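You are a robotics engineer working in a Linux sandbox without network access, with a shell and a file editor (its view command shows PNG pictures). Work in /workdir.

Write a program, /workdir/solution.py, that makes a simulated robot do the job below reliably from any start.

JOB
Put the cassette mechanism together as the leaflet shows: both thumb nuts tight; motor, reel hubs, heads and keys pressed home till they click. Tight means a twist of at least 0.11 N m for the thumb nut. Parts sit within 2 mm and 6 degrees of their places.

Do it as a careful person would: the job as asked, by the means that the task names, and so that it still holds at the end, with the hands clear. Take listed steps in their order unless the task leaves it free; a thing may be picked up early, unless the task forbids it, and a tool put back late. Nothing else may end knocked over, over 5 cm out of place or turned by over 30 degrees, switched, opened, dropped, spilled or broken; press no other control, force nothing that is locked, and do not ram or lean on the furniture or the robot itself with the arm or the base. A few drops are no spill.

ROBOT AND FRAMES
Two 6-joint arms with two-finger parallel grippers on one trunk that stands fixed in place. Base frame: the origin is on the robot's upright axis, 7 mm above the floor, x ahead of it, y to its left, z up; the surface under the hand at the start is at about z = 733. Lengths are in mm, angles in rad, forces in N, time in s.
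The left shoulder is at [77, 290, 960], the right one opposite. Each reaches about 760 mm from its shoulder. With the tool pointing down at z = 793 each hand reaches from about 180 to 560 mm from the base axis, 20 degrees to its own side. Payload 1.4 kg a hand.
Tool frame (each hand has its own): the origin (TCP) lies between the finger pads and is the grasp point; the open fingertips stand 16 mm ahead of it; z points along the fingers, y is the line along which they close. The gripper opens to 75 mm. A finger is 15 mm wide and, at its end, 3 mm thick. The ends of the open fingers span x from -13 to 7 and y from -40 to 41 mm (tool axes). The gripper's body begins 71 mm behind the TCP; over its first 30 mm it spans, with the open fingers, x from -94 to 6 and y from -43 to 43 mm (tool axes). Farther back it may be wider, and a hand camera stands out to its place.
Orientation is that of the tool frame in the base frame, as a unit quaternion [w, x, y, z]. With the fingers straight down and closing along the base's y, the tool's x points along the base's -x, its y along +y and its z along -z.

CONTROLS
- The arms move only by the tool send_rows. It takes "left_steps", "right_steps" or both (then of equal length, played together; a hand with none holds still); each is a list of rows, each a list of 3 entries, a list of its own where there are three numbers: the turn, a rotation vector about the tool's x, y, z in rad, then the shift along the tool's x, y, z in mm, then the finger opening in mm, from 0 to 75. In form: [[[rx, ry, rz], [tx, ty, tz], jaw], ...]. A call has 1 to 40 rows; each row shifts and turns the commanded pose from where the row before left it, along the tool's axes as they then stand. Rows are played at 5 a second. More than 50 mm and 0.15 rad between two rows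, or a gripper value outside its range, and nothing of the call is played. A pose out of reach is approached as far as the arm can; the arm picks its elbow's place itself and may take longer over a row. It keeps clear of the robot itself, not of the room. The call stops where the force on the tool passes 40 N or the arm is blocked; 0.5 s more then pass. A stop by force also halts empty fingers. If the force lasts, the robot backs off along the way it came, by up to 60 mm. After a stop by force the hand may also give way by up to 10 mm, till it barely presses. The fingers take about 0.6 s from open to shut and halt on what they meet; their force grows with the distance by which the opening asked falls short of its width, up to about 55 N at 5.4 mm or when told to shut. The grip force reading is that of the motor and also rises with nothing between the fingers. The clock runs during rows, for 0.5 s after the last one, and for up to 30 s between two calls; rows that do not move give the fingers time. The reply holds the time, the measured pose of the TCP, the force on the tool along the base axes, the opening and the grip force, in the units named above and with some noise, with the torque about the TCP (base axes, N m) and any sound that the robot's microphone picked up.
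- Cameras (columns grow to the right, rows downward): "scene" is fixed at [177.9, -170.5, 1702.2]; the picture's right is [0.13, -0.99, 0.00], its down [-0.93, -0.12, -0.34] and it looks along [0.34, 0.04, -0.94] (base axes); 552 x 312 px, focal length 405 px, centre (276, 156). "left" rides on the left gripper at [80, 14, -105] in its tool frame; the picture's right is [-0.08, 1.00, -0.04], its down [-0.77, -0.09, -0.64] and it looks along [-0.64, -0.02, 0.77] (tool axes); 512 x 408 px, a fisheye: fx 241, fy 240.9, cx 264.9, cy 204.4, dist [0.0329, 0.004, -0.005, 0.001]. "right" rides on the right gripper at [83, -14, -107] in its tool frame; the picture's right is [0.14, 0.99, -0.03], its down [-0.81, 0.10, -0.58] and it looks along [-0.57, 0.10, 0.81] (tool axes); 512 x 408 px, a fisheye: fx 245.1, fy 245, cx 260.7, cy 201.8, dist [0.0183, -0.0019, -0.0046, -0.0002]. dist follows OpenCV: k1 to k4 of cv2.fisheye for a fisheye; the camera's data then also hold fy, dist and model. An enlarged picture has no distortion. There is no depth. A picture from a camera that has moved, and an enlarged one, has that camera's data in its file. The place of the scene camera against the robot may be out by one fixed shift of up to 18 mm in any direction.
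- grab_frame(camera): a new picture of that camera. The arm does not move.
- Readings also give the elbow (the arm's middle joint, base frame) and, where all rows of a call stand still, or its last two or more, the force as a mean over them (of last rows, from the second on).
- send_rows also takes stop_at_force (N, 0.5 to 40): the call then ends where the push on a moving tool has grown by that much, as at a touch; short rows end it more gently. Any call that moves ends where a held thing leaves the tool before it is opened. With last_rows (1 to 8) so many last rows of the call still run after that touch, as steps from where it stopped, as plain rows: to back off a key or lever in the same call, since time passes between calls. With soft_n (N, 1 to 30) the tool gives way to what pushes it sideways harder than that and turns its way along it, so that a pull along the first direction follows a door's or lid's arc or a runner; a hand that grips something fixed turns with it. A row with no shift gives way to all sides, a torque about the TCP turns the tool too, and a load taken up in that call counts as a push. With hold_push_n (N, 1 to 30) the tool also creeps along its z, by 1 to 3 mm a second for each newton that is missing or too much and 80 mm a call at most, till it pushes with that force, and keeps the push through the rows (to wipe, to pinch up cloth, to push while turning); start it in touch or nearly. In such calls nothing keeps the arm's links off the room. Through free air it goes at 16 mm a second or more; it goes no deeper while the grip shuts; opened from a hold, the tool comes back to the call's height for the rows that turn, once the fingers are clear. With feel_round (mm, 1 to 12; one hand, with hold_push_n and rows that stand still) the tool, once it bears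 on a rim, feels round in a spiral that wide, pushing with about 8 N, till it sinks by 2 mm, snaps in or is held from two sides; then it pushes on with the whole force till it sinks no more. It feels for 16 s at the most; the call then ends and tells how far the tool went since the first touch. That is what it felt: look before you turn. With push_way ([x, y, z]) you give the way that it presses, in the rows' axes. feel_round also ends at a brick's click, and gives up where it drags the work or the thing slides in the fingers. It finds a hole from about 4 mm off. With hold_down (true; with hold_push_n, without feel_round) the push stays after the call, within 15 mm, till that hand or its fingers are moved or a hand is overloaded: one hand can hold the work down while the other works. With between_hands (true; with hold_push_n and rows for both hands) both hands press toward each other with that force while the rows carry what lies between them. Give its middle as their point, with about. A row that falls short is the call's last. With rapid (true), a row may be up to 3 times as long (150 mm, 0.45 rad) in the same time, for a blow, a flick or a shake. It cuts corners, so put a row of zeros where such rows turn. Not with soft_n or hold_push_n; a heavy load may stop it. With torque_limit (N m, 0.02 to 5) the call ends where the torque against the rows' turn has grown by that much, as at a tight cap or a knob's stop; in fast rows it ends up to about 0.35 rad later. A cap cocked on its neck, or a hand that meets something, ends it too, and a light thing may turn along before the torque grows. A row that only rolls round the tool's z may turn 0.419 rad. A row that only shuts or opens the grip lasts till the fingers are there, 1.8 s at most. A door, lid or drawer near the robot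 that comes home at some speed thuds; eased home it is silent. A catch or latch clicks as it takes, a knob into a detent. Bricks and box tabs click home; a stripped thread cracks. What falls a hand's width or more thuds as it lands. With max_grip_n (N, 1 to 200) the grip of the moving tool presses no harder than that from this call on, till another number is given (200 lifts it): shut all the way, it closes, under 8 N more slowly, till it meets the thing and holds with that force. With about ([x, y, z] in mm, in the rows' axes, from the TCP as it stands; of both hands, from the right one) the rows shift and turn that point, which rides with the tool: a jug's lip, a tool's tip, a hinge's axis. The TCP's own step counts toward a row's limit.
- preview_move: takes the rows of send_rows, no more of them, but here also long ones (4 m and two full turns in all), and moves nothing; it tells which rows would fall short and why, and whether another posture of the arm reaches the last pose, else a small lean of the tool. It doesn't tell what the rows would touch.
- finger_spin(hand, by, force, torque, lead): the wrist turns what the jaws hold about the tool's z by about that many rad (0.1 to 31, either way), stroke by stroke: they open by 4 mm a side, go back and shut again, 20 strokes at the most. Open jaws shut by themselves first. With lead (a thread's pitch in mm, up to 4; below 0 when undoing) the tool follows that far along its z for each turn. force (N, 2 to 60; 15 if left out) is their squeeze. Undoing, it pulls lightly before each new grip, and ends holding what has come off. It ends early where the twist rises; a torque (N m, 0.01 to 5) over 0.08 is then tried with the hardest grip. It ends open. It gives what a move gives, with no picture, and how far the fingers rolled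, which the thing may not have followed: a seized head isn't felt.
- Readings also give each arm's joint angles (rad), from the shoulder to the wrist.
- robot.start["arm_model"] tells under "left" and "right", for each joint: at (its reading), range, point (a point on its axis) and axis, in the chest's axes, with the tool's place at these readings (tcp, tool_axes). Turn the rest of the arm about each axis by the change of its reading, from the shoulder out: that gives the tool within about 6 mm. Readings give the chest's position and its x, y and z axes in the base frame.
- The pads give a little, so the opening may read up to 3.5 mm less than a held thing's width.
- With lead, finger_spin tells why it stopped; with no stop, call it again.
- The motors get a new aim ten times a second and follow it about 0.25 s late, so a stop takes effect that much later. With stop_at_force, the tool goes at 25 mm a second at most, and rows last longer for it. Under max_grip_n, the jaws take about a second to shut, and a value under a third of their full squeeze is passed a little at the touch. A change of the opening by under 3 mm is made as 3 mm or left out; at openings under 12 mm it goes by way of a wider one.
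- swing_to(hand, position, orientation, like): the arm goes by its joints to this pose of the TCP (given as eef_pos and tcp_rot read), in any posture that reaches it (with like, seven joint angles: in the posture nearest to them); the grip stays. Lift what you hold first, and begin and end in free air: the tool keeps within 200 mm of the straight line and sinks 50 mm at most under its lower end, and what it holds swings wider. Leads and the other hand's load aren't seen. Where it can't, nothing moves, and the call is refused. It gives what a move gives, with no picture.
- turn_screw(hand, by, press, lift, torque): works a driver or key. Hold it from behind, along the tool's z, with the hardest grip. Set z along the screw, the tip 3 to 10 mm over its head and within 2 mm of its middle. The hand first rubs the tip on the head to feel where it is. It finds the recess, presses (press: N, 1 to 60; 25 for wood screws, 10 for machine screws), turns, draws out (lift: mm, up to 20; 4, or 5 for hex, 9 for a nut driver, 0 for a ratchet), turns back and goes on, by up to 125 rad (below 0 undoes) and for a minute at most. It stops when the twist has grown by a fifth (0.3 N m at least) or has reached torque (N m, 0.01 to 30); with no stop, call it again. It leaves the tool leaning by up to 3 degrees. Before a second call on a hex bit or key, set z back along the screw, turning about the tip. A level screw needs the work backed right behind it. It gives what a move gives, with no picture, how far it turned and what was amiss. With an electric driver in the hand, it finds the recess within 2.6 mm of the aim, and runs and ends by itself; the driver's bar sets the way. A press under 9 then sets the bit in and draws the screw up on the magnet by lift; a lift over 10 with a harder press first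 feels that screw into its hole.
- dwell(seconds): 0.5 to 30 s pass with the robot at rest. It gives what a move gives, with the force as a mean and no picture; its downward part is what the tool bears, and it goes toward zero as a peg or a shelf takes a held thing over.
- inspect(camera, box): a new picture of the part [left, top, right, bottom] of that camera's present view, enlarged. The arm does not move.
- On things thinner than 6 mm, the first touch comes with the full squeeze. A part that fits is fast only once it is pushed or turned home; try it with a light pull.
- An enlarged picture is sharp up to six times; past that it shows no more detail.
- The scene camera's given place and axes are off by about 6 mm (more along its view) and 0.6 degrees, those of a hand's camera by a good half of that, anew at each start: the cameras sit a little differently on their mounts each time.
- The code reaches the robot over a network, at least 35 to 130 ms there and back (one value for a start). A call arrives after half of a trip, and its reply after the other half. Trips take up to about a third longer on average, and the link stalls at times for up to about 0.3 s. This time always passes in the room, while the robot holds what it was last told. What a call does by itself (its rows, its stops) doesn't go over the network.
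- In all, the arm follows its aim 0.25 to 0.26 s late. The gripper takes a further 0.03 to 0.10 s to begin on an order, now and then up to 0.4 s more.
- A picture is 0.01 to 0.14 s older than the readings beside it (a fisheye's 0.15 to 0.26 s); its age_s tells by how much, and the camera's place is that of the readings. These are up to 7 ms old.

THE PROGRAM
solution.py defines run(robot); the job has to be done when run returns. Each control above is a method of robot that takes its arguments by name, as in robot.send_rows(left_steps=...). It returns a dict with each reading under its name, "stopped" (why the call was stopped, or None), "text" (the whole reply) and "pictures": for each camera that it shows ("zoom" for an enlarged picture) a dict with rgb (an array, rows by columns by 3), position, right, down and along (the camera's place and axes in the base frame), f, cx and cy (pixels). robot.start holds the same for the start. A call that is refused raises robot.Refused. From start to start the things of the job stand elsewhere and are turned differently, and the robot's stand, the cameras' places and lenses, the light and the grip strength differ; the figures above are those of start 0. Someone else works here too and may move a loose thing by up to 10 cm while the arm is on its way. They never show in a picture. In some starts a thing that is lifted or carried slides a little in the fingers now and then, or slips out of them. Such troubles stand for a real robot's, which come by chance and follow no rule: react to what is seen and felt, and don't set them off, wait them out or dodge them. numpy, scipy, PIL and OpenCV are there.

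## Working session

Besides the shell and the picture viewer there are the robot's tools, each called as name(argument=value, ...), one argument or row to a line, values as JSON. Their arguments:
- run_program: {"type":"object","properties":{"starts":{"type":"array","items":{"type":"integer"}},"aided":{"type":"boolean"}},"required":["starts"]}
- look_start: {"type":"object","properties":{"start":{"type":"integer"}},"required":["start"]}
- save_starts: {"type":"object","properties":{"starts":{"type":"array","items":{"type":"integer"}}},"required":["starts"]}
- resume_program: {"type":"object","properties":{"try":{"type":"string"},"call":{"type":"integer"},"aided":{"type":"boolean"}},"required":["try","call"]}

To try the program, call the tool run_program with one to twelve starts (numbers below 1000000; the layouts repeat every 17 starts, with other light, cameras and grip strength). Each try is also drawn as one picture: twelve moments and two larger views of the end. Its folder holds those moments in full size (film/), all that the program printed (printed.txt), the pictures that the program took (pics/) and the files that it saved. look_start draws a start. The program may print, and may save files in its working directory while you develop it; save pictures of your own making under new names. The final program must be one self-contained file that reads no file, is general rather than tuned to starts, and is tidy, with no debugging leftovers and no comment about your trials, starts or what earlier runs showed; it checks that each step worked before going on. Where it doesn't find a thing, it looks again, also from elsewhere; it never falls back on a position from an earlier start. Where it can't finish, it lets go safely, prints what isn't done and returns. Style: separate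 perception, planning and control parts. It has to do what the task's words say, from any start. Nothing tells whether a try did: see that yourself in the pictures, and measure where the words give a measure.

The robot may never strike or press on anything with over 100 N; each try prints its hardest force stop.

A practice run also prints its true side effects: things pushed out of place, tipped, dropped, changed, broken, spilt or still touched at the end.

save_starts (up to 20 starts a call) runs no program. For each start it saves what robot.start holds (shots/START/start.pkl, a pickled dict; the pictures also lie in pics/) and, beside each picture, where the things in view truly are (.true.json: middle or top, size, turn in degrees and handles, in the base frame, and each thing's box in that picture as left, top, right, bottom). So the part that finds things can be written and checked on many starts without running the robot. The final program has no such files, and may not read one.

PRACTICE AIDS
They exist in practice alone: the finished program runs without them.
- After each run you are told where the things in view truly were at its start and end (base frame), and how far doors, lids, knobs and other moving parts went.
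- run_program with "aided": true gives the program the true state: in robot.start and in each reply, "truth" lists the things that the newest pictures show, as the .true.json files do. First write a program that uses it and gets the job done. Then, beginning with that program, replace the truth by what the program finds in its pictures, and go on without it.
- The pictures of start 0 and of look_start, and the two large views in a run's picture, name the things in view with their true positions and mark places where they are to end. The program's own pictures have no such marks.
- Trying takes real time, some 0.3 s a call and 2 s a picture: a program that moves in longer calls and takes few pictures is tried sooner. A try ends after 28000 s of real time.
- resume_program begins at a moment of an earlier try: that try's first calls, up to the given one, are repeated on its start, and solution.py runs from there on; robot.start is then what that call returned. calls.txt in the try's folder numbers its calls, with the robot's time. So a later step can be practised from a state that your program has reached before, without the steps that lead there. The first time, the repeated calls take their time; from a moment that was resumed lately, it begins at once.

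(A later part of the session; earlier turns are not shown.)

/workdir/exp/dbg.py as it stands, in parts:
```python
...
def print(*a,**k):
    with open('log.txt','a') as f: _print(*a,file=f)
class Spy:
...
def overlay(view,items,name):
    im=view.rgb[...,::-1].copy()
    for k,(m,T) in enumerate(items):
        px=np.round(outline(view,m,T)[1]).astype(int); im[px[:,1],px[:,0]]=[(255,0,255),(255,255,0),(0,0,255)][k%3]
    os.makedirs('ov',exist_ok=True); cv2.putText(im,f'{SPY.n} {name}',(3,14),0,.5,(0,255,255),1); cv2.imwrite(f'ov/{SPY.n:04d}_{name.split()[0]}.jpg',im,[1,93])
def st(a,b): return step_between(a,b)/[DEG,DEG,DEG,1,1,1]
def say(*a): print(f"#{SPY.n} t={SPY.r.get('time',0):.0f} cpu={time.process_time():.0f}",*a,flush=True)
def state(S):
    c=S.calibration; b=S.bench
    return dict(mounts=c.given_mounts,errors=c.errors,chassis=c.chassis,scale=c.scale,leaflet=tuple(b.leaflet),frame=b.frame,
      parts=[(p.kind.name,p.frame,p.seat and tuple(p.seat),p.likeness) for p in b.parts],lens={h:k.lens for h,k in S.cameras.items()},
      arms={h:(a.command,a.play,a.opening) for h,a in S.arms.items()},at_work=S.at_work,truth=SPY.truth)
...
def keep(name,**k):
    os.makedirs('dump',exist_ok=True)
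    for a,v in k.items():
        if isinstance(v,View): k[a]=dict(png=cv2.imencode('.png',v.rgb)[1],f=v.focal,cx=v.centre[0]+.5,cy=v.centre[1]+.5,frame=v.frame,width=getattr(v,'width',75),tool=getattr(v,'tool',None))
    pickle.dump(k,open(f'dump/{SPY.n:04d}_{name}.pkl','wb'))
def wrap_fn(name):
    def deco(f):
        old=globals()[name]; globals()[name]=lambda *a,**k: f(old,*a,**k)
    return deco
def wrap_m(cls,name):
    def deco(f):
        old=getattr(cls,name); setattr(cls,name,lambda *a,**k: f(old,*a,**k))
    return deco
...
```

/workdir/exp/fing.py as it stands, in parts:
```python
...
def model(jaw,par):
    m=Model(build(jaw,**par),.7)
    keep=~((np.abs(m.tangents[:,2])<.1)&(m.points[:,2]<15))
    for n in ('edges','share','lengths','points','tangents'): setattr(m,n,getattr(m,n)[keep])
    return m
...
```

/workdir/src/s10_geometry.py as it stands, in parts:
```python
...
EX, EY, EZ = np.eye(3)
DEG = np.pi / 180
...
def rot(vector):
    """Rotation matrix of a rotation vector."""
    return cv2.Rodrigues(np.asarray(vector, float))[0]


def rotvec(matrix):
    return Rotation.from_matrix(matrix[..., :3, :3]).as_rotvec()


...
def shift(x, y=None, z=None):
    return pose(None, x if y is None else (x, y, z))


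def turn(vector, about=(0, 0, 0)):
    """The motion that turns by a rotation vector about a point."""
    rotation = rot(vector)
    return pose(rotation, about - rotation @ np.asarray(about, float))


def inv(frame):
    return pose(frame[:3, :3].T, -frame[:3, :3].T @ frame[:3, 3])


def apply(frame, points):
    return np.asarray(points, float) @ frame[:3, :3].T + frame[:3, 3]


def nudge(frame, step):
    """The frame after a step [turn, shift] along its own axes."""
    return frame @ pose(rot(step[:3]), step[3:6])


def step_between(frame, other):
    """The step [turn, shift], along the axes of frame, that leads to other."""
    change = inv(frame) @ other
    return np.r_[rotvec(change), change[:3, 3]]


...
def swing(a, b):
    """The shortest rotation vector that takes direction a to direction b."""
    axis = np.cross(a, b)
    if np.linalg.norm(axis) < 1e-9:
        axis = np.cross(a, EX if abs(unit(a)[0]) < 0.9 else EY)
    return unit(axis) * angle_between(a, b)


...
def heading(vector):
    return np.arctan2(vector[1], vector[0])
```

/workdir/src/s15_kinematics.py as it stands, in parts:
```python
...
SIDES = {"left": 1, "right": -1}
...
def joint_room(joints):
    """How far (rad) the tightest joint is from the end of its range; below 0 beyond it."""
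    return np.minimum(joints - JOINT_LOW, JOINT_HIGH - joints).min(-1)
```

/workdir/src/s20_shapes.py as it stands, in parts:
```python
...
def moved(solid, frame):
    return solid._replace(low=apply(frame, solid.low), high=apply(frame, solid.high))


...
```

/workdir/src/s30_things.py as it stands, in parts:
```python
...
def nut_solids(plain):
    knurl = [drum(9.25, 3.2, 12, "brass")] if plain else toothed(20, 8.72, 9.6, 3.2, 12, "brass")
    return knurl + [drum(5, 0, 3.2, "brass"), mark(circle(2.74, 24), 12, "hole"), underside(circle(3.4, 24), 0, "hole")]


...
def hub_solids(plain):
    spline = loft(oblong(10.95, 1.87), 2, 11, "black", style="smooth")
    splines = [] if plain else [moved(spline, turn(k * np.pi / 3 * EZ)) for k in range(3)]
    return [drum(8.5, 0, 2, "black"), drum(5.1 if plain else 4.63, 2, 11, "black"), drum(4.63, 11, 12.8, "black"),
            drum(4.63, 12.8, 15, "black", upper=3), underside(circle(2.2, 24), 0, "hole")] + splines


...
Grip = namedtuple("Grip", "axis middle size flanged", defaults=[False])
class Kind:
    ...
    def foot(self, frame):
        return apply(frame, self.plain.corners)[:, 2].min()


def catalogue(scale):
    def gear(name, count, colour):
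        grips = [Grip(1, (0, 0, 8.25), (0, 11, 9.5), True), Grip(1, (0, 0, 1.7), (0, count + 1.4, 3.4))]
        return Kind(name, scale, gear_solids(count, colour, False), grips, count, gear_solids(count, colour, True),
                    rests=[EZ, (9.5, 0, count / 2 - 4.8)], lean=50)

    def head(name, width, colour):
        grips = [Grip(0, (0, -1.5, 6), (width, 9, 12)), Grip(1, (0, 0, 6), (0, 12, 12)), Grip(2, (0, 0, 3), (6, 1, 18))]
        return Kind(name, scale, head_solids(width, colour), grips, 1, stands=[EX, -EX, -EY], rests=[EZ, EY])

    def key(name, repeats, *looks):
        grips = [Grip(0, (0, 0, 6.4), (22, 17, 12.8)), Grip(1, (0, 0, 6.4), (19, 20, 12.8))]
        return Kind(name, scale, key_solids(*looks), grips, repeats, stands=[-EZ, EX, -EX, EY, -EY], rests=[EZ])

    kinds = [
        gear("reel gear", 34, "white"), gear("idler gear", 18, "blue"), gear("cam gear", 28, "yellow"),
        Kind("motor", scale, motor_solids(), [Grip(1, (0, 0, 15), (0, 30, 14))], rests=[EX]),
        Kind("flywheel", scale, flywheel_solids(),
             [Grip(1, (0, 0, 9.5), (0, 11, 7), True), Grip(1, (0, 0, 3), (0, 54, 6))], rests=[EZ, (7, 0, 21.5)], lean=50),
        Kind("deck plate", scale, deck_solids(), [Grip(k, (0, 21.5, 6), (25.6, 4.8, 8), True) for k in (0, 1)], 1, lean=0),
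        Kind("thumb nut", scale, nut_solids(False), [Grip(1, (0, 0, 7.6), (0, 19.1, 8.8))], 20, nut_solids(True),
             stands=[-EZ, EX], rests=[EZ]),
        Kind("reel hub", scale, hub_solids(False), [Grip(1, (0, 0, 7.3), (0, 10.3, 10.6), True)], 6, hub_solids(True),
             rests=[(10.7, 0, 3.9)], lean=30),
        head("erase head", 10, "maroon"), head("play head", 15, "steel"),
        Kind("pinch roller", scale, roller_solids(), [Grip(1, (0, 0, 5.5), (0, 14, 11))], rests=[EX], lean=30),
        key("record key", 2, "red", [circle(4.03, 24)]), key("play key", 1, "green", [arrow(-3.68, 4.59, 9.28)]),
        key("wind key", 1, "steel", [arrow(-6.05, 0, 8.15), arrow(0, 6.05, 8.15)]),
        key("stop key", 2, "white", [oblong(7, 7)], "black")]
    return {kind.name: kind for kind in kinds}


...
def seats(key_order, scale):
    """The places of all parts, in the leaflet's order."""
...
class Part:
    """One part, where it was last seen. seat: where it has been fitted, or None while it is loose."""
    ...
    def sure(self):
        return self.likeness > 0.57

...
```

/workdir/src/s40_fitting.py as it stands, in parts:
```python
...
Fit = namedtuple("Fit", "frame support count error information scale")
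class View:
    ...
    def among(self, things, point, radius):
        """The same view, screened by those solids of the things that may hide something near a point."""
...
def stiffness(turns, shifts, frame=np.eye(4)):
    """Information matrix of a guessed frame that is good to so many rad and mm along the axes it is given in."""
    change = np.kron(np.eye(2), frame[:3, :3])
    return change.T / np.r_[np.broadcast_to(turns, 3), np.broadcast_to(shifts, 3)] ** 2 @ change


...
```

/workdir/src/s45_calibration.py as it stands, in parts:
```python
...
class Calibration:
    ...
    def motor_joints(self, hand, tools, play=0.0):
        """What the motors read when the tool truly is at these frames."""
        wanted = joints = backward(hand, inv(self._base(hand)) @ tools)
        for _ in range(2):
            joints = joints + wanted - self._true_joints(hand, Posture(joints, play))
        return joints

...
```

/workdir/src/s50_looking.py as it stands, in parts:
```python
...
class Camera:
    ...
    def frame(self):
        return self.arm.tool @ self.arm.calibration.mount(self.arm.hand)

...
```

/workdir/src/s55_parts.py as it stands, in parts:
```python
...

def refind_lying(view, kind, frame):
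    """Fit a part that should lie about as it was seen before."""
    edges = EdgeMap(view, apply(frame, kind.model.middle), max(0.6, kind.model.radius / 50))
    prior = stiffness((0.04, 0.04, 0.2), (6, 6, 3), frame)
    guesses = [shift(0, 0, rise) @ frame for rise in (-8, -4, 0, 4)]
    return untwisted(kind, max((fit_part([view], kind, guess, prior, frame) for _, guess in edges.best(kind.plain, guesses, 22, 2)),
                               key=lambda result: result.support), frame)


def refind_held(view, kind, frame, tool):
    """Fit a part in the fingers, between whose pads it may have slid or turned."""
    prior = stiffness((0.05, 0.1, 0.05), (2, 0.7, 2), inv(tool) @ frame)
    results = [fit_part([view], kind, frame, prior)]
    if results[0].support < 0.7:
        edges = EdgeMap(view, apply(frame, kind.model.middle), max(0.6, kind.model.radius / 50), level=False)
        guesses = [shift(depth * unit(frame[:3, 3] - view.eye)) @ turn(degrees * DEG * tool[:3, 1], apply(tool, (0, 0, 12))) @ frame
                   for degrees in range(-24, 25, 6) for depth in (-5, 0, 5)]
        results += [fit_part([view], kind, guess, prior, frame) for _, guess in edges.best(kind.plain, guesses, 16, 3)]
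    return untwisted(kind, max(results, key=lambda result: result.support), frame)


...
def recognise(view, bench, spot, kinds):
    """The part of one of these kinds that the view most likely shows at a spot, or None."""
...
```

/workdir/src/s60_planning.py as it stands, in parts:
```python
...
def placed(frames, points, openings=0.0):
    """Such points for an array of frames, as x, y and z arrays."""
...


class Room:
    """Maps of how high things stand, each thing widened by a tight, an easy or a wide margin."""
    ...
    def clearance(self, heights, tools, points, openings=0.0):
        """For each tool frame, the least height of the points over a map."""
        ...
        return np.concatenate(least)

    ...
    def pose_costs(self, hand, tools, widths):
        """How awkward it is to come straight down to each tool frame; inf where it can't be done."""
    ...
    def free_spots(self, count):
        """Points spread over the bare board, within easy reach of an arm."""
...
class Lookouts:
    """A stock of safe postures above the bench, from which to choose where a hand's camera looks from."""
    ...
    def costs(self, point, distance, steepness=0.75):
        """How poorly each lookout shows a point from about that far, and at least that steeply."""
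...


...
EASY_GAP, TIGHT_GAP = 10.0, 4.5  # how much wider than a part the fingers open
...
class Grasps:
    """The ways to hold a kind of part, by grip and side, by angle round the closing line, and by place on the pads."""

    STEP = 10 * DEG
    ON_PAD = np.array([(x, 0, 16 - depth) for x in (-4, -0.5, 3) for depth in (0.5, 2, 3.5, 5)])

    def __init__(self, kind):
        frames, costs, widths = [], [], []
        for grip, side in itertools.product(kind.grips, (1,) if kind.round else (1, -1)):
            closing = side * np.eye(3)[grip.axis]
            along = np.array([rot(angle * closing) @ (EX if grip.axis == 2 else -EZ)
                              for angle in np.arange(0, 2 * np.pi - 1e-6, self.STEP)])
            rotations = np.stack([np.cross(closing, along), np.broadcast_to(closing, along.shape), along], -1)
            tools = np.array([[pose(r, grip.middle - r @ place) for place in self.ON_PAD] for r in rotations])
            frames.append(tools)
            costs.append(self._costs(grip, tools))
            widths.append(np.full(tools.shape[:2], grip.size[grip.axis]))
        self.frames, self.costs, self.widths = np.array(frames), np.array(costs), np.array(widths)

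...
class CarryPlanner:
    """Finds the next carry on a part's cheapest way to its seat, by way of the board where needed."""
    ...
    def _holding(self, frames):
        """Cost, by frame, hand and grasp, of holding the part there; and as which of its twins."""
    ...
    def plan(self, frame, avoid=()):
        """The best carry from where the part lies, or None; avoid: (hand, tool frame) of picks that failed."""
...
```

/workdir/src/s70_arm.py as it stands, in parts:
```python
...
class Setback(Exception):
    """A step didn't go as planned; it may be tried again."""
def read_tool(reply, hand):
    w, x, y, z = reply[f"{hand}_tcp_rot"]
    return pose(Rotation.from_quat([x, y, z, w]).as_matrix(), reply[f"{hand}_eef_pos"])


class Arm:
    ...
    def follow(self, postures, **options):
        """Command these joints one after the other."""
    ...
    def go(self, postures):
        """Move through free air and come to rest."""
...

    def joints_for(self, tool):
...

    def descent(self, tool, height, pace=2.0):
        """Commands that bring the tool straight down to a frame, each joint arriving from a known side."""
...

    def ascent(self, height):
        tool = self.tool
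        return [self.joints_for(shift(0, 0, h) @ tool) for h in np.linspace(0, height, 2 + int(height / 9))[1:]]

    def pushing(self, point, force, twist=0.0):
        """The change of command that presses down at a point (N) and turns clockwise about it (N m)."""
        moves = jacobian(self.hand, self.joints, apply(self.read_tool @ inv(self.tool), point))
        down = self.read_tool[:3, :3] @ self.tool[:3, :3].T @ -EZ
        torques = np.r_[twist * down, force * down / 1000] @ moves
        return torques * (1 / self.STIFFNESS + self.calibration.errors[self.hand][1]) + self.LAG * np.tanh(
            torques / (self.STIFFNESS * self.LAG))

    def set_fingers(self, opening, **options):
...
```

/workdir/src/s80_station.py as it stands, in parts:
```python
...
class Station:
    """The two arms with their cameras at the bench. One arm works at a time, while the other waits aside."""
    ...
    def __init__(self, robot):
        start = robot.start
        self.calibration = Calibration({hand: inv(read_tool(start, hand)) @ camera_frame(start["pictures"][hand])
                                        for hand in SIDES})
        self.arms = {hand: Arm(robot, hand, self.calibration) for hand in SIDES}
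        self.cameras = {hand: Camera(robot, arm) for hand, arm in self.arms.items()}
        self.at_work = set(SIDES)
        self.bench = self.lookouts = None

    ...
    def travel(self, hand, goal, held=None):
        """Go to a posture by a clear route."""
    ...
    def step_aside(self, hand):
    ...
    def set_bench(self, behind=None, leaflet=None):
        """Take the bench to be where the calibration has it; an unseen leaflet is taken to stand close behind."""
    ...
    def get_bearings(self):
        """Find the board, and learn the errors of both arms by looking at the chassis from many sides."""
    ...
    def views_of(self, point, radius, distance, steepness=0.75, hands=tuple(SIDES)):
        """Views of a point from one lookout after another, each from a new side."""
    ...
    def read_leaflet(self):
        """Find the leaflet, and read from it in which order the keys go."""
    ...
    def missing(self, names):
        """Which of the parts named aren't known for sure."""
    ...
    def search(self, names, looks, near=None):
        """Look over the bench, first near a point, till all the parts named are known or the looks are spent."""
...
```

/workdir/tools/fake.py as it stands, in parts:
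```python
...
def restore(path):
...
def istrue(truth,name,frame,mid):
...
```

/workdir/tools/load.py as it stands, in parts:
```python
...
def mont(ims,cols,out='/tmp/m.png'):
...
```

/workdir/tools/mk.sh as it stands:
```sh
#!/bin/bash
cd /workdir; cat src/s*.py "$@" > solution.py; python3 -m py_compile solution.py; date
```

```bash
cd /workdir && cat > /tmp/h.py <<'E'
exec(open('/workdir/tools/fake.py').read())
def diag(room,kind,frame,label):
    G=Grasps(kind); print(label)
    for hand in SIDES:
      for g in range(len(G.frames)):
        out=[]
        for a in range(36):
            ok=np.isfinite(G.costs[g,a])
            if not ok.any(): continue
            T=((frame@kind.twins)[:,None]@G.frames[g,a][ok]).reshape(-1,4,4); cost=np.tile(G.costs[g,a][ok],len(kind.twins)); w=G.widths[g,a,0]
            m=T[:,2,2]<-.3
            if not m.any(): continue
            T=T[m]; cost=cost[m]
            j=np.minimum(*[joint_room(room.calibration.motor_joints(hand,shift(0,0,r)@T)) for r in (0,45)]); body=room.clearance(room.wide,T,room.bodies[hand]); f=room.clearance(room.tight,T,room.FINGERS,w+TIGHT_GAP)
            sc=np.minimum(np.minimum((j-.03)*100,(body-4)/3),(f-.8)*3); k=np.argmax(np.minimum(sc,0)-.001*cost)
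            if sc[k]>-9: out.append(f"{a*10}:"+(f"c{cost[k]:.0f}" if sc[k]>0 else '('+(f'j{j[k]:.2f}' if j[k]<.03 else '')+(f'b{body[k]:.0f}' if body[k]<4 else '')+(f'f{f[k]:.1f}' if f[k]<.8 else '')+')'))
        if out: print('  ',hand[0],g,' '.join(out))
for s,n in [(0,'erase head'),(9,'play head'),(0,'reel hub'),(16,'pinch roller'),(16,'play key'),(3,'pinch roller')]:
    c,b,d=restore(f'runs/015_start{s}/state.pkl')
    b.parts=[p for p in b.parts if istrue(d['truth'],p.kind.name,p.frame,p.middle) is not None]
    p=sorted([p for p in b.parts if p.kind.name==n],key=lambda p:p.frame[2,2])[0]
    for seat in seats(d['order'],b.scale):
        if seat.kind==n: break
        b.parts=[q for q in b.parts if q.seat or q.kind.name!=seat.kind]+[Part(b.kinds[seat.kind],b.frame@shift(seat.place),1)]; b.parts[-1].seat=seat
    room=Room(b,c,p); diag(room,p.kind,p.frame,f'{s} {n} pick foot {p.kind.foot(p.frame)-b.board_top:.1f} {p.kind.foot(p.frame)-b.table_top:.1f}')
    if 'head' in n: diag(room,p.kind,b.frame@shift(seat.place),'  seat')
E
python3 /tmp/h.py
```

```text
0 erase head pick foot 2.1 10.6
   r 3 220:(b-1) 230:c2 240:c1 250:c1 260:c1
   r 4 180:(j-0.02) 190:c3 200:c2 210:c2 220:(b-2)
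   r 5 120:(b-21) 130:c8 140:c2 150:c2 160:c2 170:c2
  seat
   l 1 300:(b-6) 310:c1 320:c1 330:c1
   l 2 300:(b-1) 310:c2 320:c2 330:c1
   r 1 300:(b-5) 310:c1 320:c1 330:c1 340:c1 350:c1
   r 2 0:c1 10:c1 20:c1 30:c1 40:(b-0) 340:(j-0.03f-0.3) 350:c1
   r 3 0:c1 300:(b-12) 310:c2 320:c2 330:c1 340:c1 350:c1
9 play head pick foot 3.0 11.5
   l 0 220:(j-0.03b0) 230:c1 240:c1 250:c1 260:c1 270:c1
   l 1 90:c1 100:c1 110:c1 120:c1 130:(b1) 140:(j0.00b-21)
   l 5 30:(b-15) 40:c2 50:c2 60:c2 70:c2 80:c2 90:c2
   r 1 80:(b4) 90:c1 100:c1 110:c1 120:c1
   r 4 210:(b-10) 220:c2 230:c2 240:c2 250:c2 260:c2 270:c2 280:c2 290:c2 300:c2 310:c2
   r 5 70:c2 80:c2 90:c2 100:c2 110:c2 120:c2 130:c8
  seat
   l 1 0:c1 10:c1 20:c1 300:(b-1) 310:c1 320:c1 330:c1 340:c1 350:c1
   l 2 0:c1 10:c1 20:c1 30:c1 300:(b-1) 310:c2 320:c2 330:c1 340:c1 350:c1
   l 3 10:(j-0.05) 20:(j0.01) 30:c1 40:c2
   r 1 300:(b1) 310:c1 320:c1 330:c1 340:c1 350:c1
   r 3 300:(b1) 310:c2 320:c2 330:c1 340:c1 350:c1
0 reel hub pick foot -10.1 -1.7
16 pinch roller pick foot -8.9 -0.1
16 play key pick foot 0.7 9.5
   r 2 300:(b-13)
3 pinch roller pick foot -8.7 -0.3
   l 0 100:(b-18) 110:(b-11) 120:(b-11f0.5)
   r 0 100:(b-12) 110:(b-5) 120:(b-2f0.5)
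```

```bash
cd /workdir && cat > /tmp/i.py <<'E'
exec(open('/tmp/h.py').read().split('for s,n in')[0])
c,b,d=restore(f'runs/015_start0/state.pkl'); n='erase head'
b.parts=[p for p in b.parts if istrue(d['truth'],p.kind.name,p.frame,p.middle) is not None]
p=[p for p in b.parts if p.kind.name==n][0]; seat=[s for s in seats(d['order'],b.scale) if s.kind==n][0]
room=Room(b,c,p); P=CarryPlanner(room,p.kind,b.frame@shift(seat.place)); print(P.plan(p.frame))
fr=P.stops[0]; print(len(fr),np.array(room.free_spots(10))[:,:2].tolist()); H,_=P._holding(fr)
for down in p.kind.stands:
    m=fr[:,2,:3]@down<-.9
    for g in range(6): print(down,g,[(a*10,int(x)) for a,x in enumerate(np.isfinite(H[m,1,g]).any(-1).sum(0)) if x])
for g in range(6): print('seat',g,np.flatnonzero(np.isfinite(P.to_seat[1,g]).any(-1))*10)
print(np.isfinite(H[:,1,3,31]).sum(0),P.to_seat[1,3,31],P.grasps.costs[3,31])
E
python3 /tmp/i.py
```

```text
None
540 [[392.0, 0.0], [408.0, -160.0], [472.0, -368.0], [456.0, -256.0], [488.0, 72.0], [472.0, 168.0], [392.0, -80.0], [560.0, -376.0], [552.0, -232.0], [456.0, 16.0]]
[1. 0. 0.] 0 []
[1. 0. 0.] 1 []
[1. 0. 0.] 2 [(220, 31), (230, 88), (240, 90), (250, 92), (260, 92), (270, 83), (280, 77), (290, 63), (300, 43), (310, 13)]
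[1. 0. 0.] 3 [(40, 34), (50, 86), (60, 89), (70, 92), (80, 92), (90, 87), (100, 79), (110, 63), (120, 44), (130, 18)]
[1. 0. 0.] 4 [(0, 82), (10, 73), (20, 63), (30, 39), (40, 16), (310, 32), (320, 87), (330, 89), (340, 92), (350, 92)]
[1. 0. 0.] 5 [(0, 82), (10, 73), (20, 63), (30, 39), (40, 16), (310, 32), (320, 87), (330, 89), (340, 92), (350, 92)]
[-1. -0. -0.] 0 []
[-1. -0. -0.] 1 []
[-1. -0. -0.] 2 [(40, 34), (50, 86), (60, 89), (70, 92), (80, 92), (90, 87), (100, 79), (110, 63), (120, 44), (130, 18)]
[-1. -0. -0.] 3 [(220, 31), (230, 88), (240, 90), (250, 92), (260, 92), (270, 83), (280, 77), (290, 63), (300, 43), (310, 13)]
[-1. -0. -0.] 4 [(130, 32), (140, 87), (150, 89), (160, 92), (170, 92), (180, 82), (190, 73), (200, 63), (210, 39), (220, 16)]
[-1. -0. -0.] 5 [(130, 32), (140, 87), (150, 89), (160, 92), (170, 92), (180, 82), (190, 73), (200, 63), (210, 39), (220, 16)]
[-0. -1. -0.] 0 [(220, 31), (230, 87), (240, 89), (250, 92), (260, 93), (270, 83), (280, 74), (290, 61), (300, 40), (310, 16)]
[-0. -1. -0.] 1 [(40, 34), (50, 87), (60, 88), (70, 92), (80, 92), (90, 85), (100, 75), (110, 66), (120, 42), (130, 16)]
[-0. -1. -0.] 2 []
[-0. -1. -0.] 3 []
[-0. -1. -0.] 4 [(220, 58), (230, 88), (240, 90), (250, 92), (260, 92), (270, 85), (280, 78), (290, 65), (300, 44), (310, 15)]
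[-0. -1. -0.] 5 [(40, 58), (50, 88), (60, 90), (70, 92), (80, 92), (90, 85), (100, 78), (110, 65), (120, 44), (130, 15)]
seat 0 []
seat 1 [310 320 330 340 350]
seat 2 [  0  10  20  30  40 350]
seat 3 [  0 310 320 330 340 350]
seat 4 []
seat 5 []
[13 13  0  0  0  0  0  0  0  0  0  0] [ inf  inf  inf  inf  inf  inf  inf  inf 1.66 1.69  inf  inf] [3.32 1.87 1.3  1.03 2.46 1.56 1.14 0.93 2.46 1.56 1.14 1.13]
```

```bash
cd /workdir && cat > /tmp/j.py <<'E'
exec(open('/workdir/tools/fake.py').read())
ims=[]
for s in (0,16,3):
    c,b,d=restore(f'runs/015_start{s}/state.pkl')
    b.parts=[p for p in b.parts if istrue(d['truth'],p.kind.name,p.frame,p.middle) is not None]
    r=Room(b,c); im=cv2.applyColorMap(np.clip(np.sqrt(np.maximum(r.heights-b.table_top,0))*18,0,255).astype(np.uint8),cv2.COLORMAP_TURBO); ims.append(cv2.resize(im[::-1,::-1][:,200:-200],None,fx=.5,fy=.5))
    print((inv(b.frame)@b.leaflet.frame)[:3])
mont(ims,3)
E
python3 /tmp/j.py
```

```text
[[  0.99   0.08  -0.14  70.39]
 [ -0.17   0.49  -0.85 167.99]
 [ -0.     0.87   0.5  -15.86]]
[[  1.     0.02  -0.04   6.36]
 [ -0.04   0.5   -0.87 174.87]
 [  0.     0.87   0.5  -16.67]]
[[  1.    -0.01   0.02 -28.21]
 [  0.02   0.5   -0.87 148.17]
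 [ -0.     0.87   0.5  -15.79]]
```

View /tmp/m.png

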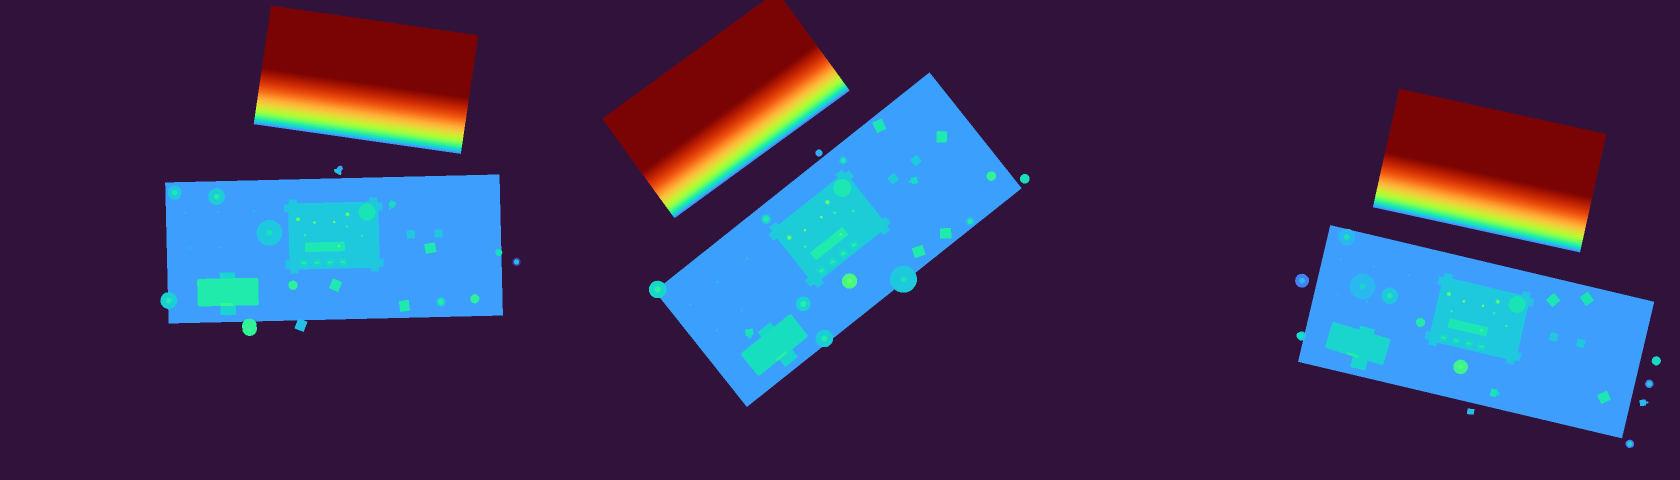

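```bash
cd /workdir && python3 - <<'E'
p='src/s30_things.py'; s=open(p).read()
s=s.replace('''[Grip(1, (0, 0, 15), (0, 30, 14))], rests=[EX]),''','''[Grip(1, (0, 0, 15), (0, 30, 14))], rests=[EX], lean=30),''')
s=s.replace('''nut_solids(False), [Grip(1, (0, 0, 7.6), (0, 19.1, 8.8))], 20, nut_solids(True),''','''nut_solids(False), [Grip(1, (0, 0, 7.6), (0, 19.1, 8.8)), ends(7, 12)], 20, nut_solids(True),''')
s=s.replace('''[Grip(1, (0, 0, 7.3), (0, 10.3, 10.6), True)], 6, hub_solids(True),
             rests=[(10.7, 0, 3.9)], lean=30),''','''[Grip(1, (0, 0, 7.3), (0, 10.3, 10.6), True), ends(4.5, 15)], 6,
             hub_solids(True), stands=[-EZ, (10.7, 0, 3.1)], lean=30),''')
s=s.replace('''[Grip(1, (0, 0, 5.5), (0, 14, 11))], rests=[EX], lean=30),''','''[Grip(1, (0, 0, 5.5), (0, 14, 11)), ends(10, 11)],
             stands=[-EZ, EX], lean=30),''')
s=s.replace('''def catalogue(scale):
''','''def catalogue(scale):
    def ends(width, height):
        return Grip(2, (0, 0, height / 2), (width, width, height))

''')
open(p,'w').write(s)
p='src/s60_planning.py'; s=open(p).read()
s=s.replace("for x in (-4, -0.5, 3) for depth in (0.5, 2, 3.5, 5)])","for x in (-4.5, -2, 0.5, 3) for depth in (-1, 0.5, 2, 3.5, 5)])")
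s=s.replace('''        for grip, side in itertools.product(kind.grips, (1,) if kind.round else (1, -1)):
''','''        for grip, side in itertools.product(kind.grips, (1, -1)):
            if kind.round and grip.axis == 1 and side < 0:
                continue
''')
open(p,'w').write(s)
E
python3 /tmp/g.py 'runs/015_*'
```

```text
runs/015_start0/state.pkl [554.79 -89.11 747.07] -89
   deck plate   [415. 103. 756.] t3: r w4+10 tilt13 c11.1 -> [ 504. -376.  744.] [-0. -0. -1.] | r w24+10 tilt20 c3.3 seat tilt20 0.1s
   reel hub     [ 660. -119.  736.] t106: NONE 0.3s
   erase head   [ 589. -224.  746.] t90: NONE 1.5s
   play head unknown
runs/015_start15/state.pkl [462.5   28.59 760.01] -82
   deck plate   [305. 221. 763.] t1: l w5+10 tilt1 c9.8 -> [312. 144. 757.] [-0. -0. -1.] | r w5+10 tilt20 c2.1 seat tilt20 0.1s
   reel hub     [ 609. -252.  750.] t107: NONE 0.4s
   erase head   [ 558. -326.  759.] t90: NONE 1.6s
   play head    [571.   5. 750.] t89: r w14+4 tilt31 c28.9 -> [320. -72. 758.] [-0. -1. -0.] | l w17+10 tilt20 c18.5 -> [ 416. -136.  760.] [-1. -0. -0.] | r w11+10 tilt40 c6.7 seat tilt50 5.2s
runs/015_start16/state.pkl [552.21  53.14 745.95] -51
   erase head   [ 638. -147.  744.] t90: NONE 1.8s
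   play head    [332. 181. 745.] t90: r w18+10 tilt40 c18.2 -> [416. -16. 745.] [1. 0. 0.] | l w12+10 tilt40 c6.6 seat tilt50 2.7s
   pinch roller [694.  42. 735.] t0: NONE 4.7s
   play key     [748. -79. 746.] t0: NONE 4.1s
   record key   [ 726. -204.  747.] t0: r w20+10 tilt50 c11.5 -> [360.  64. 745.] [-0. -0. -1.] | l w20+10 tilt10 c1.3 seat tilt10 8.0s
runs/015_start3/state.pkl [ 392.2  -147.4   744.77] -103
   erase head   [ 194. -489.  736.] t90: NONE 1.7s
   play head    [ 213. -190.  745.] t90: r w17+10 tilt30 c22.1 -> [440.  88. 744.] [1. 0. 0.] | l w11+10 tilt40 c10.0 seat tilt50 2.6s
   pinch roller [ 176. -142.  735.] t90: NONE 4.5s
   stop key unknown
   wind key     [ 399. -307.  745.] t0: r w20+10 tilt0 c8.2 -> [ 344. -424.  744.] [-0. -0. -1.] | r w19+10 tilt0 c1.1 seat tilt0 4.2s
runs/015_start6/state.pkl [517.04  26.35 762.58] -77
   motor unknown
   erase head   [598. -43. 760.] t90: NONE 1.8s
   play head    [ 650. -334.  758.] t180: r w12+10 tilt40 c25.3 -> [352. 112. 762.] [1. 0. 0.] | l w12+10 tilt0 c13.8 -> [328. 264. 762.] [1. 0. 0.] | l w12+10 tilt40 c6.4 seat tilt50 5.2s
runs/015_start9/state.pkl [419.25 112.37 749.71] -83
   erase head   [ 348. -284.  741.] t90: r w11+10 tilt40 c9.8 seat tilt50 0.1s
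   play head    [288. -86. 751.] t89: r w17+10 tilt21 c20.9 -> [ 464. -176.  749.] [1. 0. 0.] | l w11+10 tilt50 c9.7 seat tilt40 2.8s
```

```bash
cd /workdir && python3 - <<'E'
p='src/s70_arm.py'; s=open(p).read()
i=s.index("    def ascent(self"); j=s.index("    def pushing(")
s=s[:i]+'''    def line(self, tool, pace=8.0):
        """Commands that take the tool straight on to a frame nearby."""
        step = step_between(self.tool, tool)
        shares = np.linspace(0, 1, 2 + int(np.linalg.norm(step[3:]) / pace))[1:]
        change = self.joints_for(tool) - self.joints_for(self.tool)
        way = np.clip(self.play + change / (0.05 * DEG), -1, 1)
        tools = np.array([nudge(self.tool, share * step) for share in shares])
        return list(self.calibration.motor_joints(self.hand, tools, way) + way * self.LAG)

    def rise(self, height):
        self.go(self.line(shift(0, 0, height) @ self.tool))

    def sink(self, tool, pace=2.5):
        """Move on toward a frame, into contact; returns how far above it the tool has stayed."""
        commands = self.line(tool, pace)
        self.follow(commands + commands[-1:])
        return self.tool[2, 3] - tool[2, 3]

    def relax(self):
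        """Stop pressing on whatever the tool touches."""
        self.follow([self.joints] * 2)

'''+s[j:]
open(p,'w').write(s)
E
cat > src/s85_handling.py <<'E'
# =====================================================================================
# CONTROL: handling a part
# =====================================================================================


class Handling:
    """One hand's carry of one part: taking it, and setting it down or into its seat."""

    def __init__(self, station, part, carry):
        self.station, self.bench, self.part, self.carry = station, station.bench, part, carry
        self.arm, self.camera = station.arms[carry.hand], station.cameras[carry.hand]
        self.grasp = carry.grasp
        self.chassis = self.bench.frame  # as this hand's camera last saw it

    def _come_down(self, tool, held=None):
        commands = self.arm.descent(tool, 18)
        self.station.travel(self.arm.hand, commands[0], held)
        self.arm.go(commands)

    def _close_view(self):
        part, radius = self.part, self.part.kind.model.radius + 9
        things = [(model, shift(0, 0, -2.5) @ frame) for model, frame in self.bench.things(part, sure=True)]
        return self.camera.view(part.middle, radius).among(things, part.middle, radius)

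    def _see_lying(self):
        seen = refind_lying(self._close_view(), self.part.kind, self.part.frame)
        if seen.support < 0.5:
            raise Setback(f"the {self.part.kind.name} isn't where it was")
        self.part.frame = seen.frame

    def _see_held(self):
        part, tool = self.part, self.arm.tool
        if not -4 < self.arm.width - self.carry.width < 2.5:
            raise Setback(f"the {part.kind.name} isn't in the fingers as it should be")
        part.frame = tool @ inv(self.grasp)
        view = self._close_view()
        seen = refind_held(view, part.kind, part.frame, tool)
        if seen.support < 0.45:
            raise Setback(f"the {part.kind.name} can't be made out in the fingers")
        part.frame, self.grasp = seen.frame, inv(seen.frame) @ tool
        return view

    def take(self):
        arm, part = self.arm, self.part
        arm.opening = self.carry.opening
        tool = part.frame @ self.grasp
        height = apply(part.frame, part.kind.plain.corners)[:, 2].max() + 10 - placed(tool[None], Room.FINGERS)[2].min()
        self._come_down(shift(0, 0, height) @ tool)
        self._see_lying()
        for attempt in range(4):
            arm.go(arm.descent(part.frame @ self.grasp, height))
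            self._see_lying()
            off = step_between(part.frame @ self.grasp, arm.tool)[3:]
            if np.linalg.norm(off * (1, 0.5, 1)) < 0.8 + 0.25 * attempt:
                break
        else:
            raise Setback(f"the fingers didn't get round the {part.kind.name}")
        self.grasp = inv(part.frame) @ arm.tool @ shift(0, -off[1], 0)
        arm.set_fingers(0)
        arm.rise(height)
        self._see_held()

    def set_down(self):
        arm, part = self.arm, self.part
        tool = self.carry.goal @ self.carry.grasp
        tool = shift(0, 0, self.bench.board_top - part.kind.foot(tool @ inv(self.grasp))) @ tool
        self._come_down(shift(0, 0, 6) @ tool, part)
        arm.sink(shift(0, 0, -4) @ tool)
        self.let_go()
        down = max(part.kind.stands, key=lambda down: -part.frame[2, :3] @ down)
        frame = turn(swing(part.frame[:3, :3] @ down, -EZ), part.middle) @ part.frame
        part.frame = shift(0, 0, self.bench.board_top - part.kind.foot(frame)) @ frame

    def let_go(self):
        arm = self.arm
        arm.relax()
        self.part.frame = arm.tool @ inv(self.grasp)
        arm.set_fingers(self.carry.width + TIGHT_GAP)
        arm.rise(30)

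    def _see_seat(self, place):
        """Where the held part is, in the frame of its place on the chassis."""
        close, part = self._see_held(), self.part
        views = [close, self.camera.view(apply(self.camera.frame, 100 * Lookouts.BEST_SIGHT) + 0.4 * (part.middle - close.eye), 100)]
        fitted = [(other.kind.plain, self.chassis @ inv(self.bench.frame) @ other.frame, 1.0)
                  for other in self.bench.parts if other.seat and other is not part]
        for view in views:
            view.screens = view.screens[:2] + fitted + [(part.kind.plain, part.frame, 1.0)]
        prior = stiffness(0.01, 3)
        rough = fit(views[1:], self.bench.chassis, self.chassis, prior, (14, 10, 7, 5, 3))
        seen = fit(views, self.bench.chassis, rough.frame, prior, (5, 3, 2, 2), self.chassis)
        if seen.support < 0.45:
            raise Setback("the chassis can't be made out")
        self.chassis = seen.frame
        return inv(self.chassis @ place) @ part.frame

    def _best_place(self, seat):
        """The part's frame on the chassis, turned the way that suits the hand."""
        places = shift(seat.place) @ self.part.kind.twins
        room = self.station.room(self.part)
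        costs = np.min([room.pose_costs(self.arm.hand, shift(0, 0, proud) @ self.bench.frame @ places @ self.grasp,
                                        self.carry.width) + 2 * proud for proud in range(5)], 0)
        if not np.isfinite(costs.min()):
            raise Setback(f"the {self.part.kind.name} can't be fitted as it is held")
        return places[costs.argmin()]

    def insert(self, seat):
        arm, place, depth = self.arm, self._best_place(seat), seat.entry - seat.place[2]

        def tool_at(height):
            return self.chassis @ shift(0, 0, height) @ place @ self.grasp

        self._come_down(tool_at(depth + 9), self.part)
        self._see_seat(place)
        for attempt in range(12):
            arm.go(arm.descent(tool_at(depth + 2), 12))
            off = self._see_seat(place)
            if np.linalg.norm(off[:2, 3]) > seat.slack * (0.4 + 0.05 * attempt):
                continue
            if arm.sink(tool_at(depth - 5)) < 2.5:
                break
            arm.follow(arm.line(tool_at(depth + 6)))
        else:
            raise Setback(f"the {self.part.kind.name} didn't find its seat")
        arm.sink(tool_at(-4))
        off = self._see_seat(place)
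        if seat.hold == "click":
            self.press()
            off = self._see_seat(place)
        self.let_go()
        self.part.frame, self.part.seat = self.bench.frame @ place, seat

    def press(self):
        arm = self.arm
        arm.clicked = False
        point, rest = self.part.frame[:3, 3], arm.joints
        for force in range(6, 35, 4):
            arm.follow([rest + arm.pushing(point, force - 2), rest + arm.pushing(point, force)])
            if arm.clicked:
                break
        arm.follow([rest + arm.pushing(point, force / 2), rest])


E
cat > src/s90_job.py <<'E'
# =====================================================================================
# THE JOB
# =====================================================================================


class Assembly:
    def __init__(self, station):
        self.station = station

    def locate(self, name):
        """A loose part of this kind that is known for sure."""
        station, near = self.station, None
        for _ in range(8):
            loose = [part for part in station.bench.parts if part.kind.name == name and not part.seat]
            if not loose:
                station.search([name] * (1 + sum(part.kind.name == name for part in station.bench.parts)), 8, near)
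                continue
            part = max(loose, key=lambda part: part.likeness)
            if part.likeness > 0.7:
                return part
            near = part.middle
            part = station.look_again(part)
            if part and part.kind.name == name and part.sure:
                return part
        raise Setback(f"no {name} was found")

    def fit(self, seat):
        station = self.station
        for _ in range(4):
            part = self.locate(seat.kind)
            carry = CarryPlanner(station.room(part), part.kind, station.bench.frame @ shift(seat.place + 2 * EZ * ("head" in seat.kind))).plan(part.frame)
            if carry is None:
                raise Setback(f"the {seat.kind} can't be reached")
            handling = Handling(station, part, carry)
            handling.take()
            if carry.goal is None:
                return handling.insert(seat)
            handling.set_down()
            part.likeness = 0.5


E
python3 - <<'E'
p='/workdir/src/s80_station.py'; s=open(p).read()
s=s.rstrip('\n')+'''

    def look_again(self, part):
        """Look closely at where a part should lie, and note what lies there in its stead; that may be None."""
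        bench, found = self.bench, []
        bench.parts.remove(part)
        kinds = [kind for kind in bench.kinds.values() if kind.large == part.kind.large]
        for view in itertools.islice(self.views_of(part.middle, part.kind.model.radius + 25, 200, 0.65), 3):
            found += filter(None, [recognise(view, bench, part.middle, kinds)])
            if found and found[-1].likeness > 0.62:
                break
        best = max(found, key=lambda part: part.likeness, default=None)
        bench.parts += [best] if best else []
        return best


'''
open(p,'w').write(s)
E
cat >> exp/dbg.py <<'E'
def save(S,order,name='state'):
    os.makedirs('st',exist_ok=True); pickle.dump(dict(state(S),order=order,calls=SPY.n),open(f'st/{SPY.n:04d}_{name}.pkl' if name!='state' else 'state.pkl','wb'))
def load(robot):
    """resume: pick the saved state whose readings match"""
    import glob
    for f in sorted(glob.glob('/workdir/runs/*/st/*.pkl'),reverse=True):
        d=pickle.load(open(f,'rb'))
        if abs(d['time']-robot.start['time'])<.3 and all(np.abs(np.subtract(d['pos'][h],robot.start[h+'_eef_pos'])).max()<.5 for h in SIDES): break
    else: raise RuntimeError('no state')
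    print('resumed',f); robot.start['pictures']=d['lens']; S=Station(robot); c=S.calibration
    c.given_mounts,c.errors,c.chassis,c.scale=d['mounts'],d['errors'],d['frame'],d['scale']; S.set_bench(leaflet=Fit(*d['leaflet'])); b=S.bench
    for n,f,s,l in d['parts']: b.parts.append(Part(b.kinds[n],f,l)); b.parts[-1].seat=s and min((q for q in seats(d['order'],b.scale) if q.kind==n),key=lambda q:np.linalg.norm(q.place-s[1]))
    for h,a in S.arms.items(): a.command,a.play,a.opening=d['arms'][h]
    S.at_work=d['at_work']; SPY.n=d['calls']; SPY.truth=d['truth']
    return S,d['order']
_state=state
def state(S): 
    d=dict(_state(S),time=SPY.r['time'],pos={h:SPY.r[h+'_eef_pos'] for h in SIDES})
    d['lens']={h:dict(l,rgb=np.broadcast_to(np.uint8(0),l['rgb'].shape)[...,:0]) for h,l in d['lens'].items()}; return d
for _n in ('refind_lying','refind_held'):
    @wrap_fn(_n)
    def _(old,v,k,T,*a,_n=_n):
        r=old(v,k,T,*a); overlay(v,[(k.plain,r.frame),v.screens[0][:2]],f'{_n[7:]} {k.name} {r.support:.2f}'); keep(_n,view=v,kind=k.name,guess=T,got=r.frame)
        d=r.frame[:3,3]-T[:3,3]; say('  ',_n[7:],round(r.support,2),'moved(tool)',d@v.tool[:3,:3],'turn',rotvec(r.frame@inv(T))@v.tool[:3,:3]/DEG,'w',v.width); return r
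@wrap_m(Handling,'_see_seat')
def _(old,s,place):
    c0=s.chassis; F=[]; f0=globals()['fit']
    def spy(*a,**k): r=f0(*a,**k); F.append((a[0],r)); return r
    globals()['fit']=spy
    try: off=old(s,place)
    finally:
        globals()['fit']=f0
        if len(F[-1][0])>1: overlay(F[-1][0][1],[(s.bench.chassis,F[-1][1].frame)],f'seat {F[-1][1].support:.2f}')
    cam=inv(s.chassis@place)@s.camera.frame; a=heading(cam[:3,3]); 
    say('   seat',round(F[-1][1].support,2),'chassis moved',st(c0@place,s.chassis@place),'OFF(cam az)',rot(-a*EZ)@off[:3,3],rotvec(off)/DEG); return off
@wrap_m(Arm,'sink')
def _(old,s,T,*a):
    T0=s.tool; r=old(s,T,*a); say('   sink by',round(T0[2,3]-T[2,3],1),'left',s.tool[:3,3]-T[:3,3],'F',s.force); return r
@wrap_m(Arm,'pushing')
def _(old,s,p,f,*a):
    if f%4==2: say('   push',f,'tool',s.tool[:3,3],'F',s.force)
    return old(s,p,f,*a)
@wrap_m(CarryPlanner,'plan')
def _(old,s,T,*a):
    r=old(s,T,*a); say('PLAN',s.kind.name,T[:3,3],r and (r.hand,round(r.width,1),round(r.opening,1),'cost',round(r.cost,1),'tilt',round(np.arccos(-(T@r.grasp)[2,2])/DEG),None if r.goal is None else r.goal[:3,3])); return r
def begin(robot):
    global SPY
    SPY=Spy(robot)
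    if robot.start['time']>1: return load(SPY)
    S=Station(SPY); S.get_bearings(); c=S.calibration; say(c.chassis[:3,3],c.scale)
    order=S.read_leaflet(); say(order); names=[s.kind for s in seats(order,1)]
    S.search(names,6); say('surveyed; missing',S.missing(names))
    for h in list(S.at_work): S.step_aside(h)
    save(S,order); save(S,order,'survey'); return S,order
E
cat > exp/e9.py <<'E'
def run(robot):
    S,order=begin(robot); A=Assembly(S)
    for k,seat in enumerate(seats(order,S.bench.scale)[:7]):
        if k<sum(p.seat is not None for p in S.bench.parts): continue
        try: A.fit(seat)
        except Exception as e: say(traceback.format_exc()); return
        save(S,order,f'seat{k}')
E
tools/mk.sh exp/dbg.py exp/e9.py; rm -rf runs/00[1-8]_* runs/01[0-4]_*
```

```text
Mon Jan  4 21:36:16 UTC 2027
```

run_program(
  starts=[4,12,8],
  aided=true,
)

```text
start 4: the program ran to its end; ended at 247 s after 124 calls; force stops 0; side effects: none; picture: runs/016_start4/film.png
truly, at the start (base frame, mm): flywheel middle [455.0, 347.0, 746.0], turned -111.0 degrees; idler gear middle [528.0, 337.0, 737.0], turned 86.0 degrees; cam gear middle [496.0, 148.0, 746.0], turned -112.0 degrees; reel gear middle [537.0, 28.0, 746.0], turned 172.0 degrees; reel gear middle [344.0, 332.0, 746.0], turned 49.0 degrees; deck plate middle [303.0, 221.0, 754.0], turned 86.0 degrees; pinch roller middle [340.0, -228.0, 745.0], turned -15.0 degrees; drive motor middle [237.0, 112.0, 749.0], turned -72.0 degrees; thumb nut middle [390.0, 126.0, 745.0], turned 115.0 degrees; reel hub middle [531.0, -220.0, 747.0], turned 93.0 degrees; thumb nut middle [337.0, -98.0, 745.0], turned -107.0 degrees; reel hub middle [467.0, -259.0, 747.0], turned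 68.0 degrees; play head middle [601.0, -189.0, 736.0], turned -134.0 degrees; erase head middle [322.0, 43.0, 744.0], turned -167.0 degrees; record key cap middle [490.0, -177.0, 746.0], turned 133.0 degrees; wind key cap middle [334.0, -160.0, 746.0], turned 166.0 degrees
truly, at the end (base frame, mm): flywheel middle [455.0, 347.0, 746.0], turned -111.0 degrees; idler gear middle [528.0, 337.0, 737.0], turned 86.0 degrees; cam gear middle [496.0, 148.0, 746.0], turned -112.0 degrees; reel gear middle [537.0, 28.0, 746.0], turned 172.0 degrees; reel gear middle [344.0, 332.0, 746.0], turned 49.0 degrees; deck plate middle [303.0, 221.0, 754.0], turned 86.0 degrees; pinch roller middle [340.0, -228.0, 745.0], turned -15.0 degrees; drive motor middle [237.0, 112.0, 749.0], turned -72.0 degrees; thumb nut middle [390.0, 126.0, 745.0], turned 115.0 degrees; reel hub middle [531.0, -220.0, 747.0], turned 93.0 degrees; thumb nut middle [337.0, -98.0, 745.0], turned -107.0 degrees; reel hub middle [467.0, -259.0, 747.0], turned 68.0 degrees; play head middle [601.0, -189.0, 736.0], turned -134.0 degrees; erase head middle [322.0, 43.0, 744.0], turned -167.0 degrees; record key cap middle [490.0, -177.0, 746.0], turned 133.0 degrees; wind key cap middle [334.0, -160.0, 746.0], turned 166.0 degrees

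start 12: the program ran to its end; ended at 377 s after 227 calls; force stops 0; side effects: cd gear1 is still touched; picture: runs/016_start12/film.png
truly, at the start (base frame, mm): flywheel middle [263.0, -13.0, 758.0], turned 39.0 degrees; idler gear middle [280.0, -84.0, 758.0], turned -42.0 degrees; cam gear middle [524.0, 163.0, 758.0], turned -130.0 degrees; reel gear middle [522.0, 102.0, 758.0], turned -143.0 degrees; reel gear middle [438.0, 227.0, 749.0], turned -44.0 degrees; deck plate middle [324.0, 87.0, 765.0], turned 85.0 degrees; drive motor middle [261.0, -208.0, 765.0], turned 81.0 degrees; thumb nut middle [489.0, -3.0, 757.0], turned 175.0 degrees; reel hub middle [460.0, -320.0, 758.0], turned -19.0 degrees; thumb nut middle [473.0, -508.0, 749.0], turned 65.0 degrees; reel hub middle [513.0, -401.0, 750.0], turned -56.0 degrees; play head middle [253.0, -493.0, 749.0], turned -167.0 degrees; erase head middle [290.0, -489.0, 748.0], turned -168.0 degrees; record key cap middle [308.0, -161.0, 758.0], turned 66.0 degrees; wind key cap middle [499.0, -322.0, 758.0], turned 161.0 degrees; play key cap middle [285.0, -277.0, 758.0], turned 156.0 degrees
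truly, at the end (base frame, mm): flywheel middle [263.0, -13.0, 758.0], turned 39.0 degrees; idler gear middle [280.0, -84.0, 758.0], turned -42.0 degrees; cam gear middle [524.0, 163.0, 758.0], turned -130.0 degrees; reel gear middle [442.0, -103.0, 765.0], turned 177.0 degrees; reel gear middle [439.0, -144.0, 795.0], turned -28.0 degrees; deck plate middle [324.0, 87.0, 765.0], turned 85.0 degrees; pinch roller middle [533.0, -239.0, 748.0], turned -125.0 degrees; drive motor middle [261.0, -208.0, 765.0], turned 81.0 degrees; thumb nut middle [489.0, -3.0, 757.0], turned 175.0 degrees; reel hub middle [460.0, -320.0, 758.0], turned -19.0 degrees; thumb nut middle [473.0, -508.0, 749.0], turned 65.0 degrees; reel hub middle [513.0, -401.0, 750.0], turned -56.0 degrees; play head middle [253.0, -493.0, 749.0], turned -167.0 degrees; erase head middle [290.0, -489.0, 748.0], turned -168.0 degrees; record key cap middle [308.0, -161.0, 758.0], turned 66.0 degrees; wind key cap middle [499.0, -322.0, 758.0], turned 161.0 degrees

start 8: the program ran to its end; ended at 320 s after 184 calls; force stops 0; side effects: cd gear1 is still touched; picture: runs/016_start8/film.png
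truly, at the start (base frame, mm): flywheel middle [611.0, -2.0, 755.0], turned -129.0 degrees; idler gear middle [416.0, -450.0, 755.0], turned 130.0 degrees; cam gear middle [600.0, 210.0, 755.0], turned -63.0 degrees; reel gear middle [477.0, 38.0, 755.0], turned -78.0 degrees; reel gear middle [607.0, 139.0, 755.0], turned 150.0 degrees; deck plate middle [424.0, 136.0, 763.0], turned -101.0 degrees; pinch roller middle [338.0, -154.0, 754.0], turned -111.0 degrees; drive motor middle [358.0, 189.0, 758.0], turned 48.0 degrees; thumb nut middle [523.0, 57.0, 754.0], turned 96.0 degrees; reel hub middle [393.0, -105.0, 756.0], turned -71.0 degrees; thumb nut middle [418.0, 12.0, 754.0], turned 107.0 degrees; reel hub middle [480.0, -486.0, 747.0], turned 101.0 degrees; play head middle [563.0, -316.0, 754.0], turned 157.0 degrees; erase head middle [401.0, -273.0, 753.0], turned -160.0 degrees; record key cap middle [502.0, -390.0, 755.0], turned -177.0 degrees; wind key cap middle [494.0, -324.0, 755.0], turned -88.0 degrees
truly, at the end (base frame, mm): flywheel middle [611.0, -2.0, 755.0], turned -129.0 degrees; idler gear middle [416.0, -450.0, 755.0], turned 130.0 degrees; cam gear middle [600.0, 210.0, 755.0], turned -63.0 degrees; reel gear middle [477.0, 38.0, 755.0], turned -78.0 degrees; reel gear middle [531.0, -84.0, 800.0], turned 115.0 degrees; deck plate middle [424.0, 136.0, 763.0], turned -101.0 degrees; pinch roller middle [338.0, -154.0, 754.0], turned -111.0 degrees; drive motor middle [358.0, 189.0, 758.0], turned 48.0 degrees; thumb nut middle [523.0, 57.0, 754.0], turned 96.0 degrees; reel hub middle [393.0, -105.0, 756.0], turned -71.0 degrees; thumb nut middle [418.0, 12.0, 754.0], turned 107.0 degrees; reel hub middle [480.0, -486.0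, 747.0], turned 101.0 degrees; play head middle [563.0, -316.0, 754.0], turned 157.0 degrees; erase head middle [401.0, -273.0, 753.0], turned -160.0 degrees; record key cap middle [502.0, -390.0, 755.0], turned -177.0 degrees; wind key cap middle [494.0, -324.0, 755.0], turned -88.0 degrees
```

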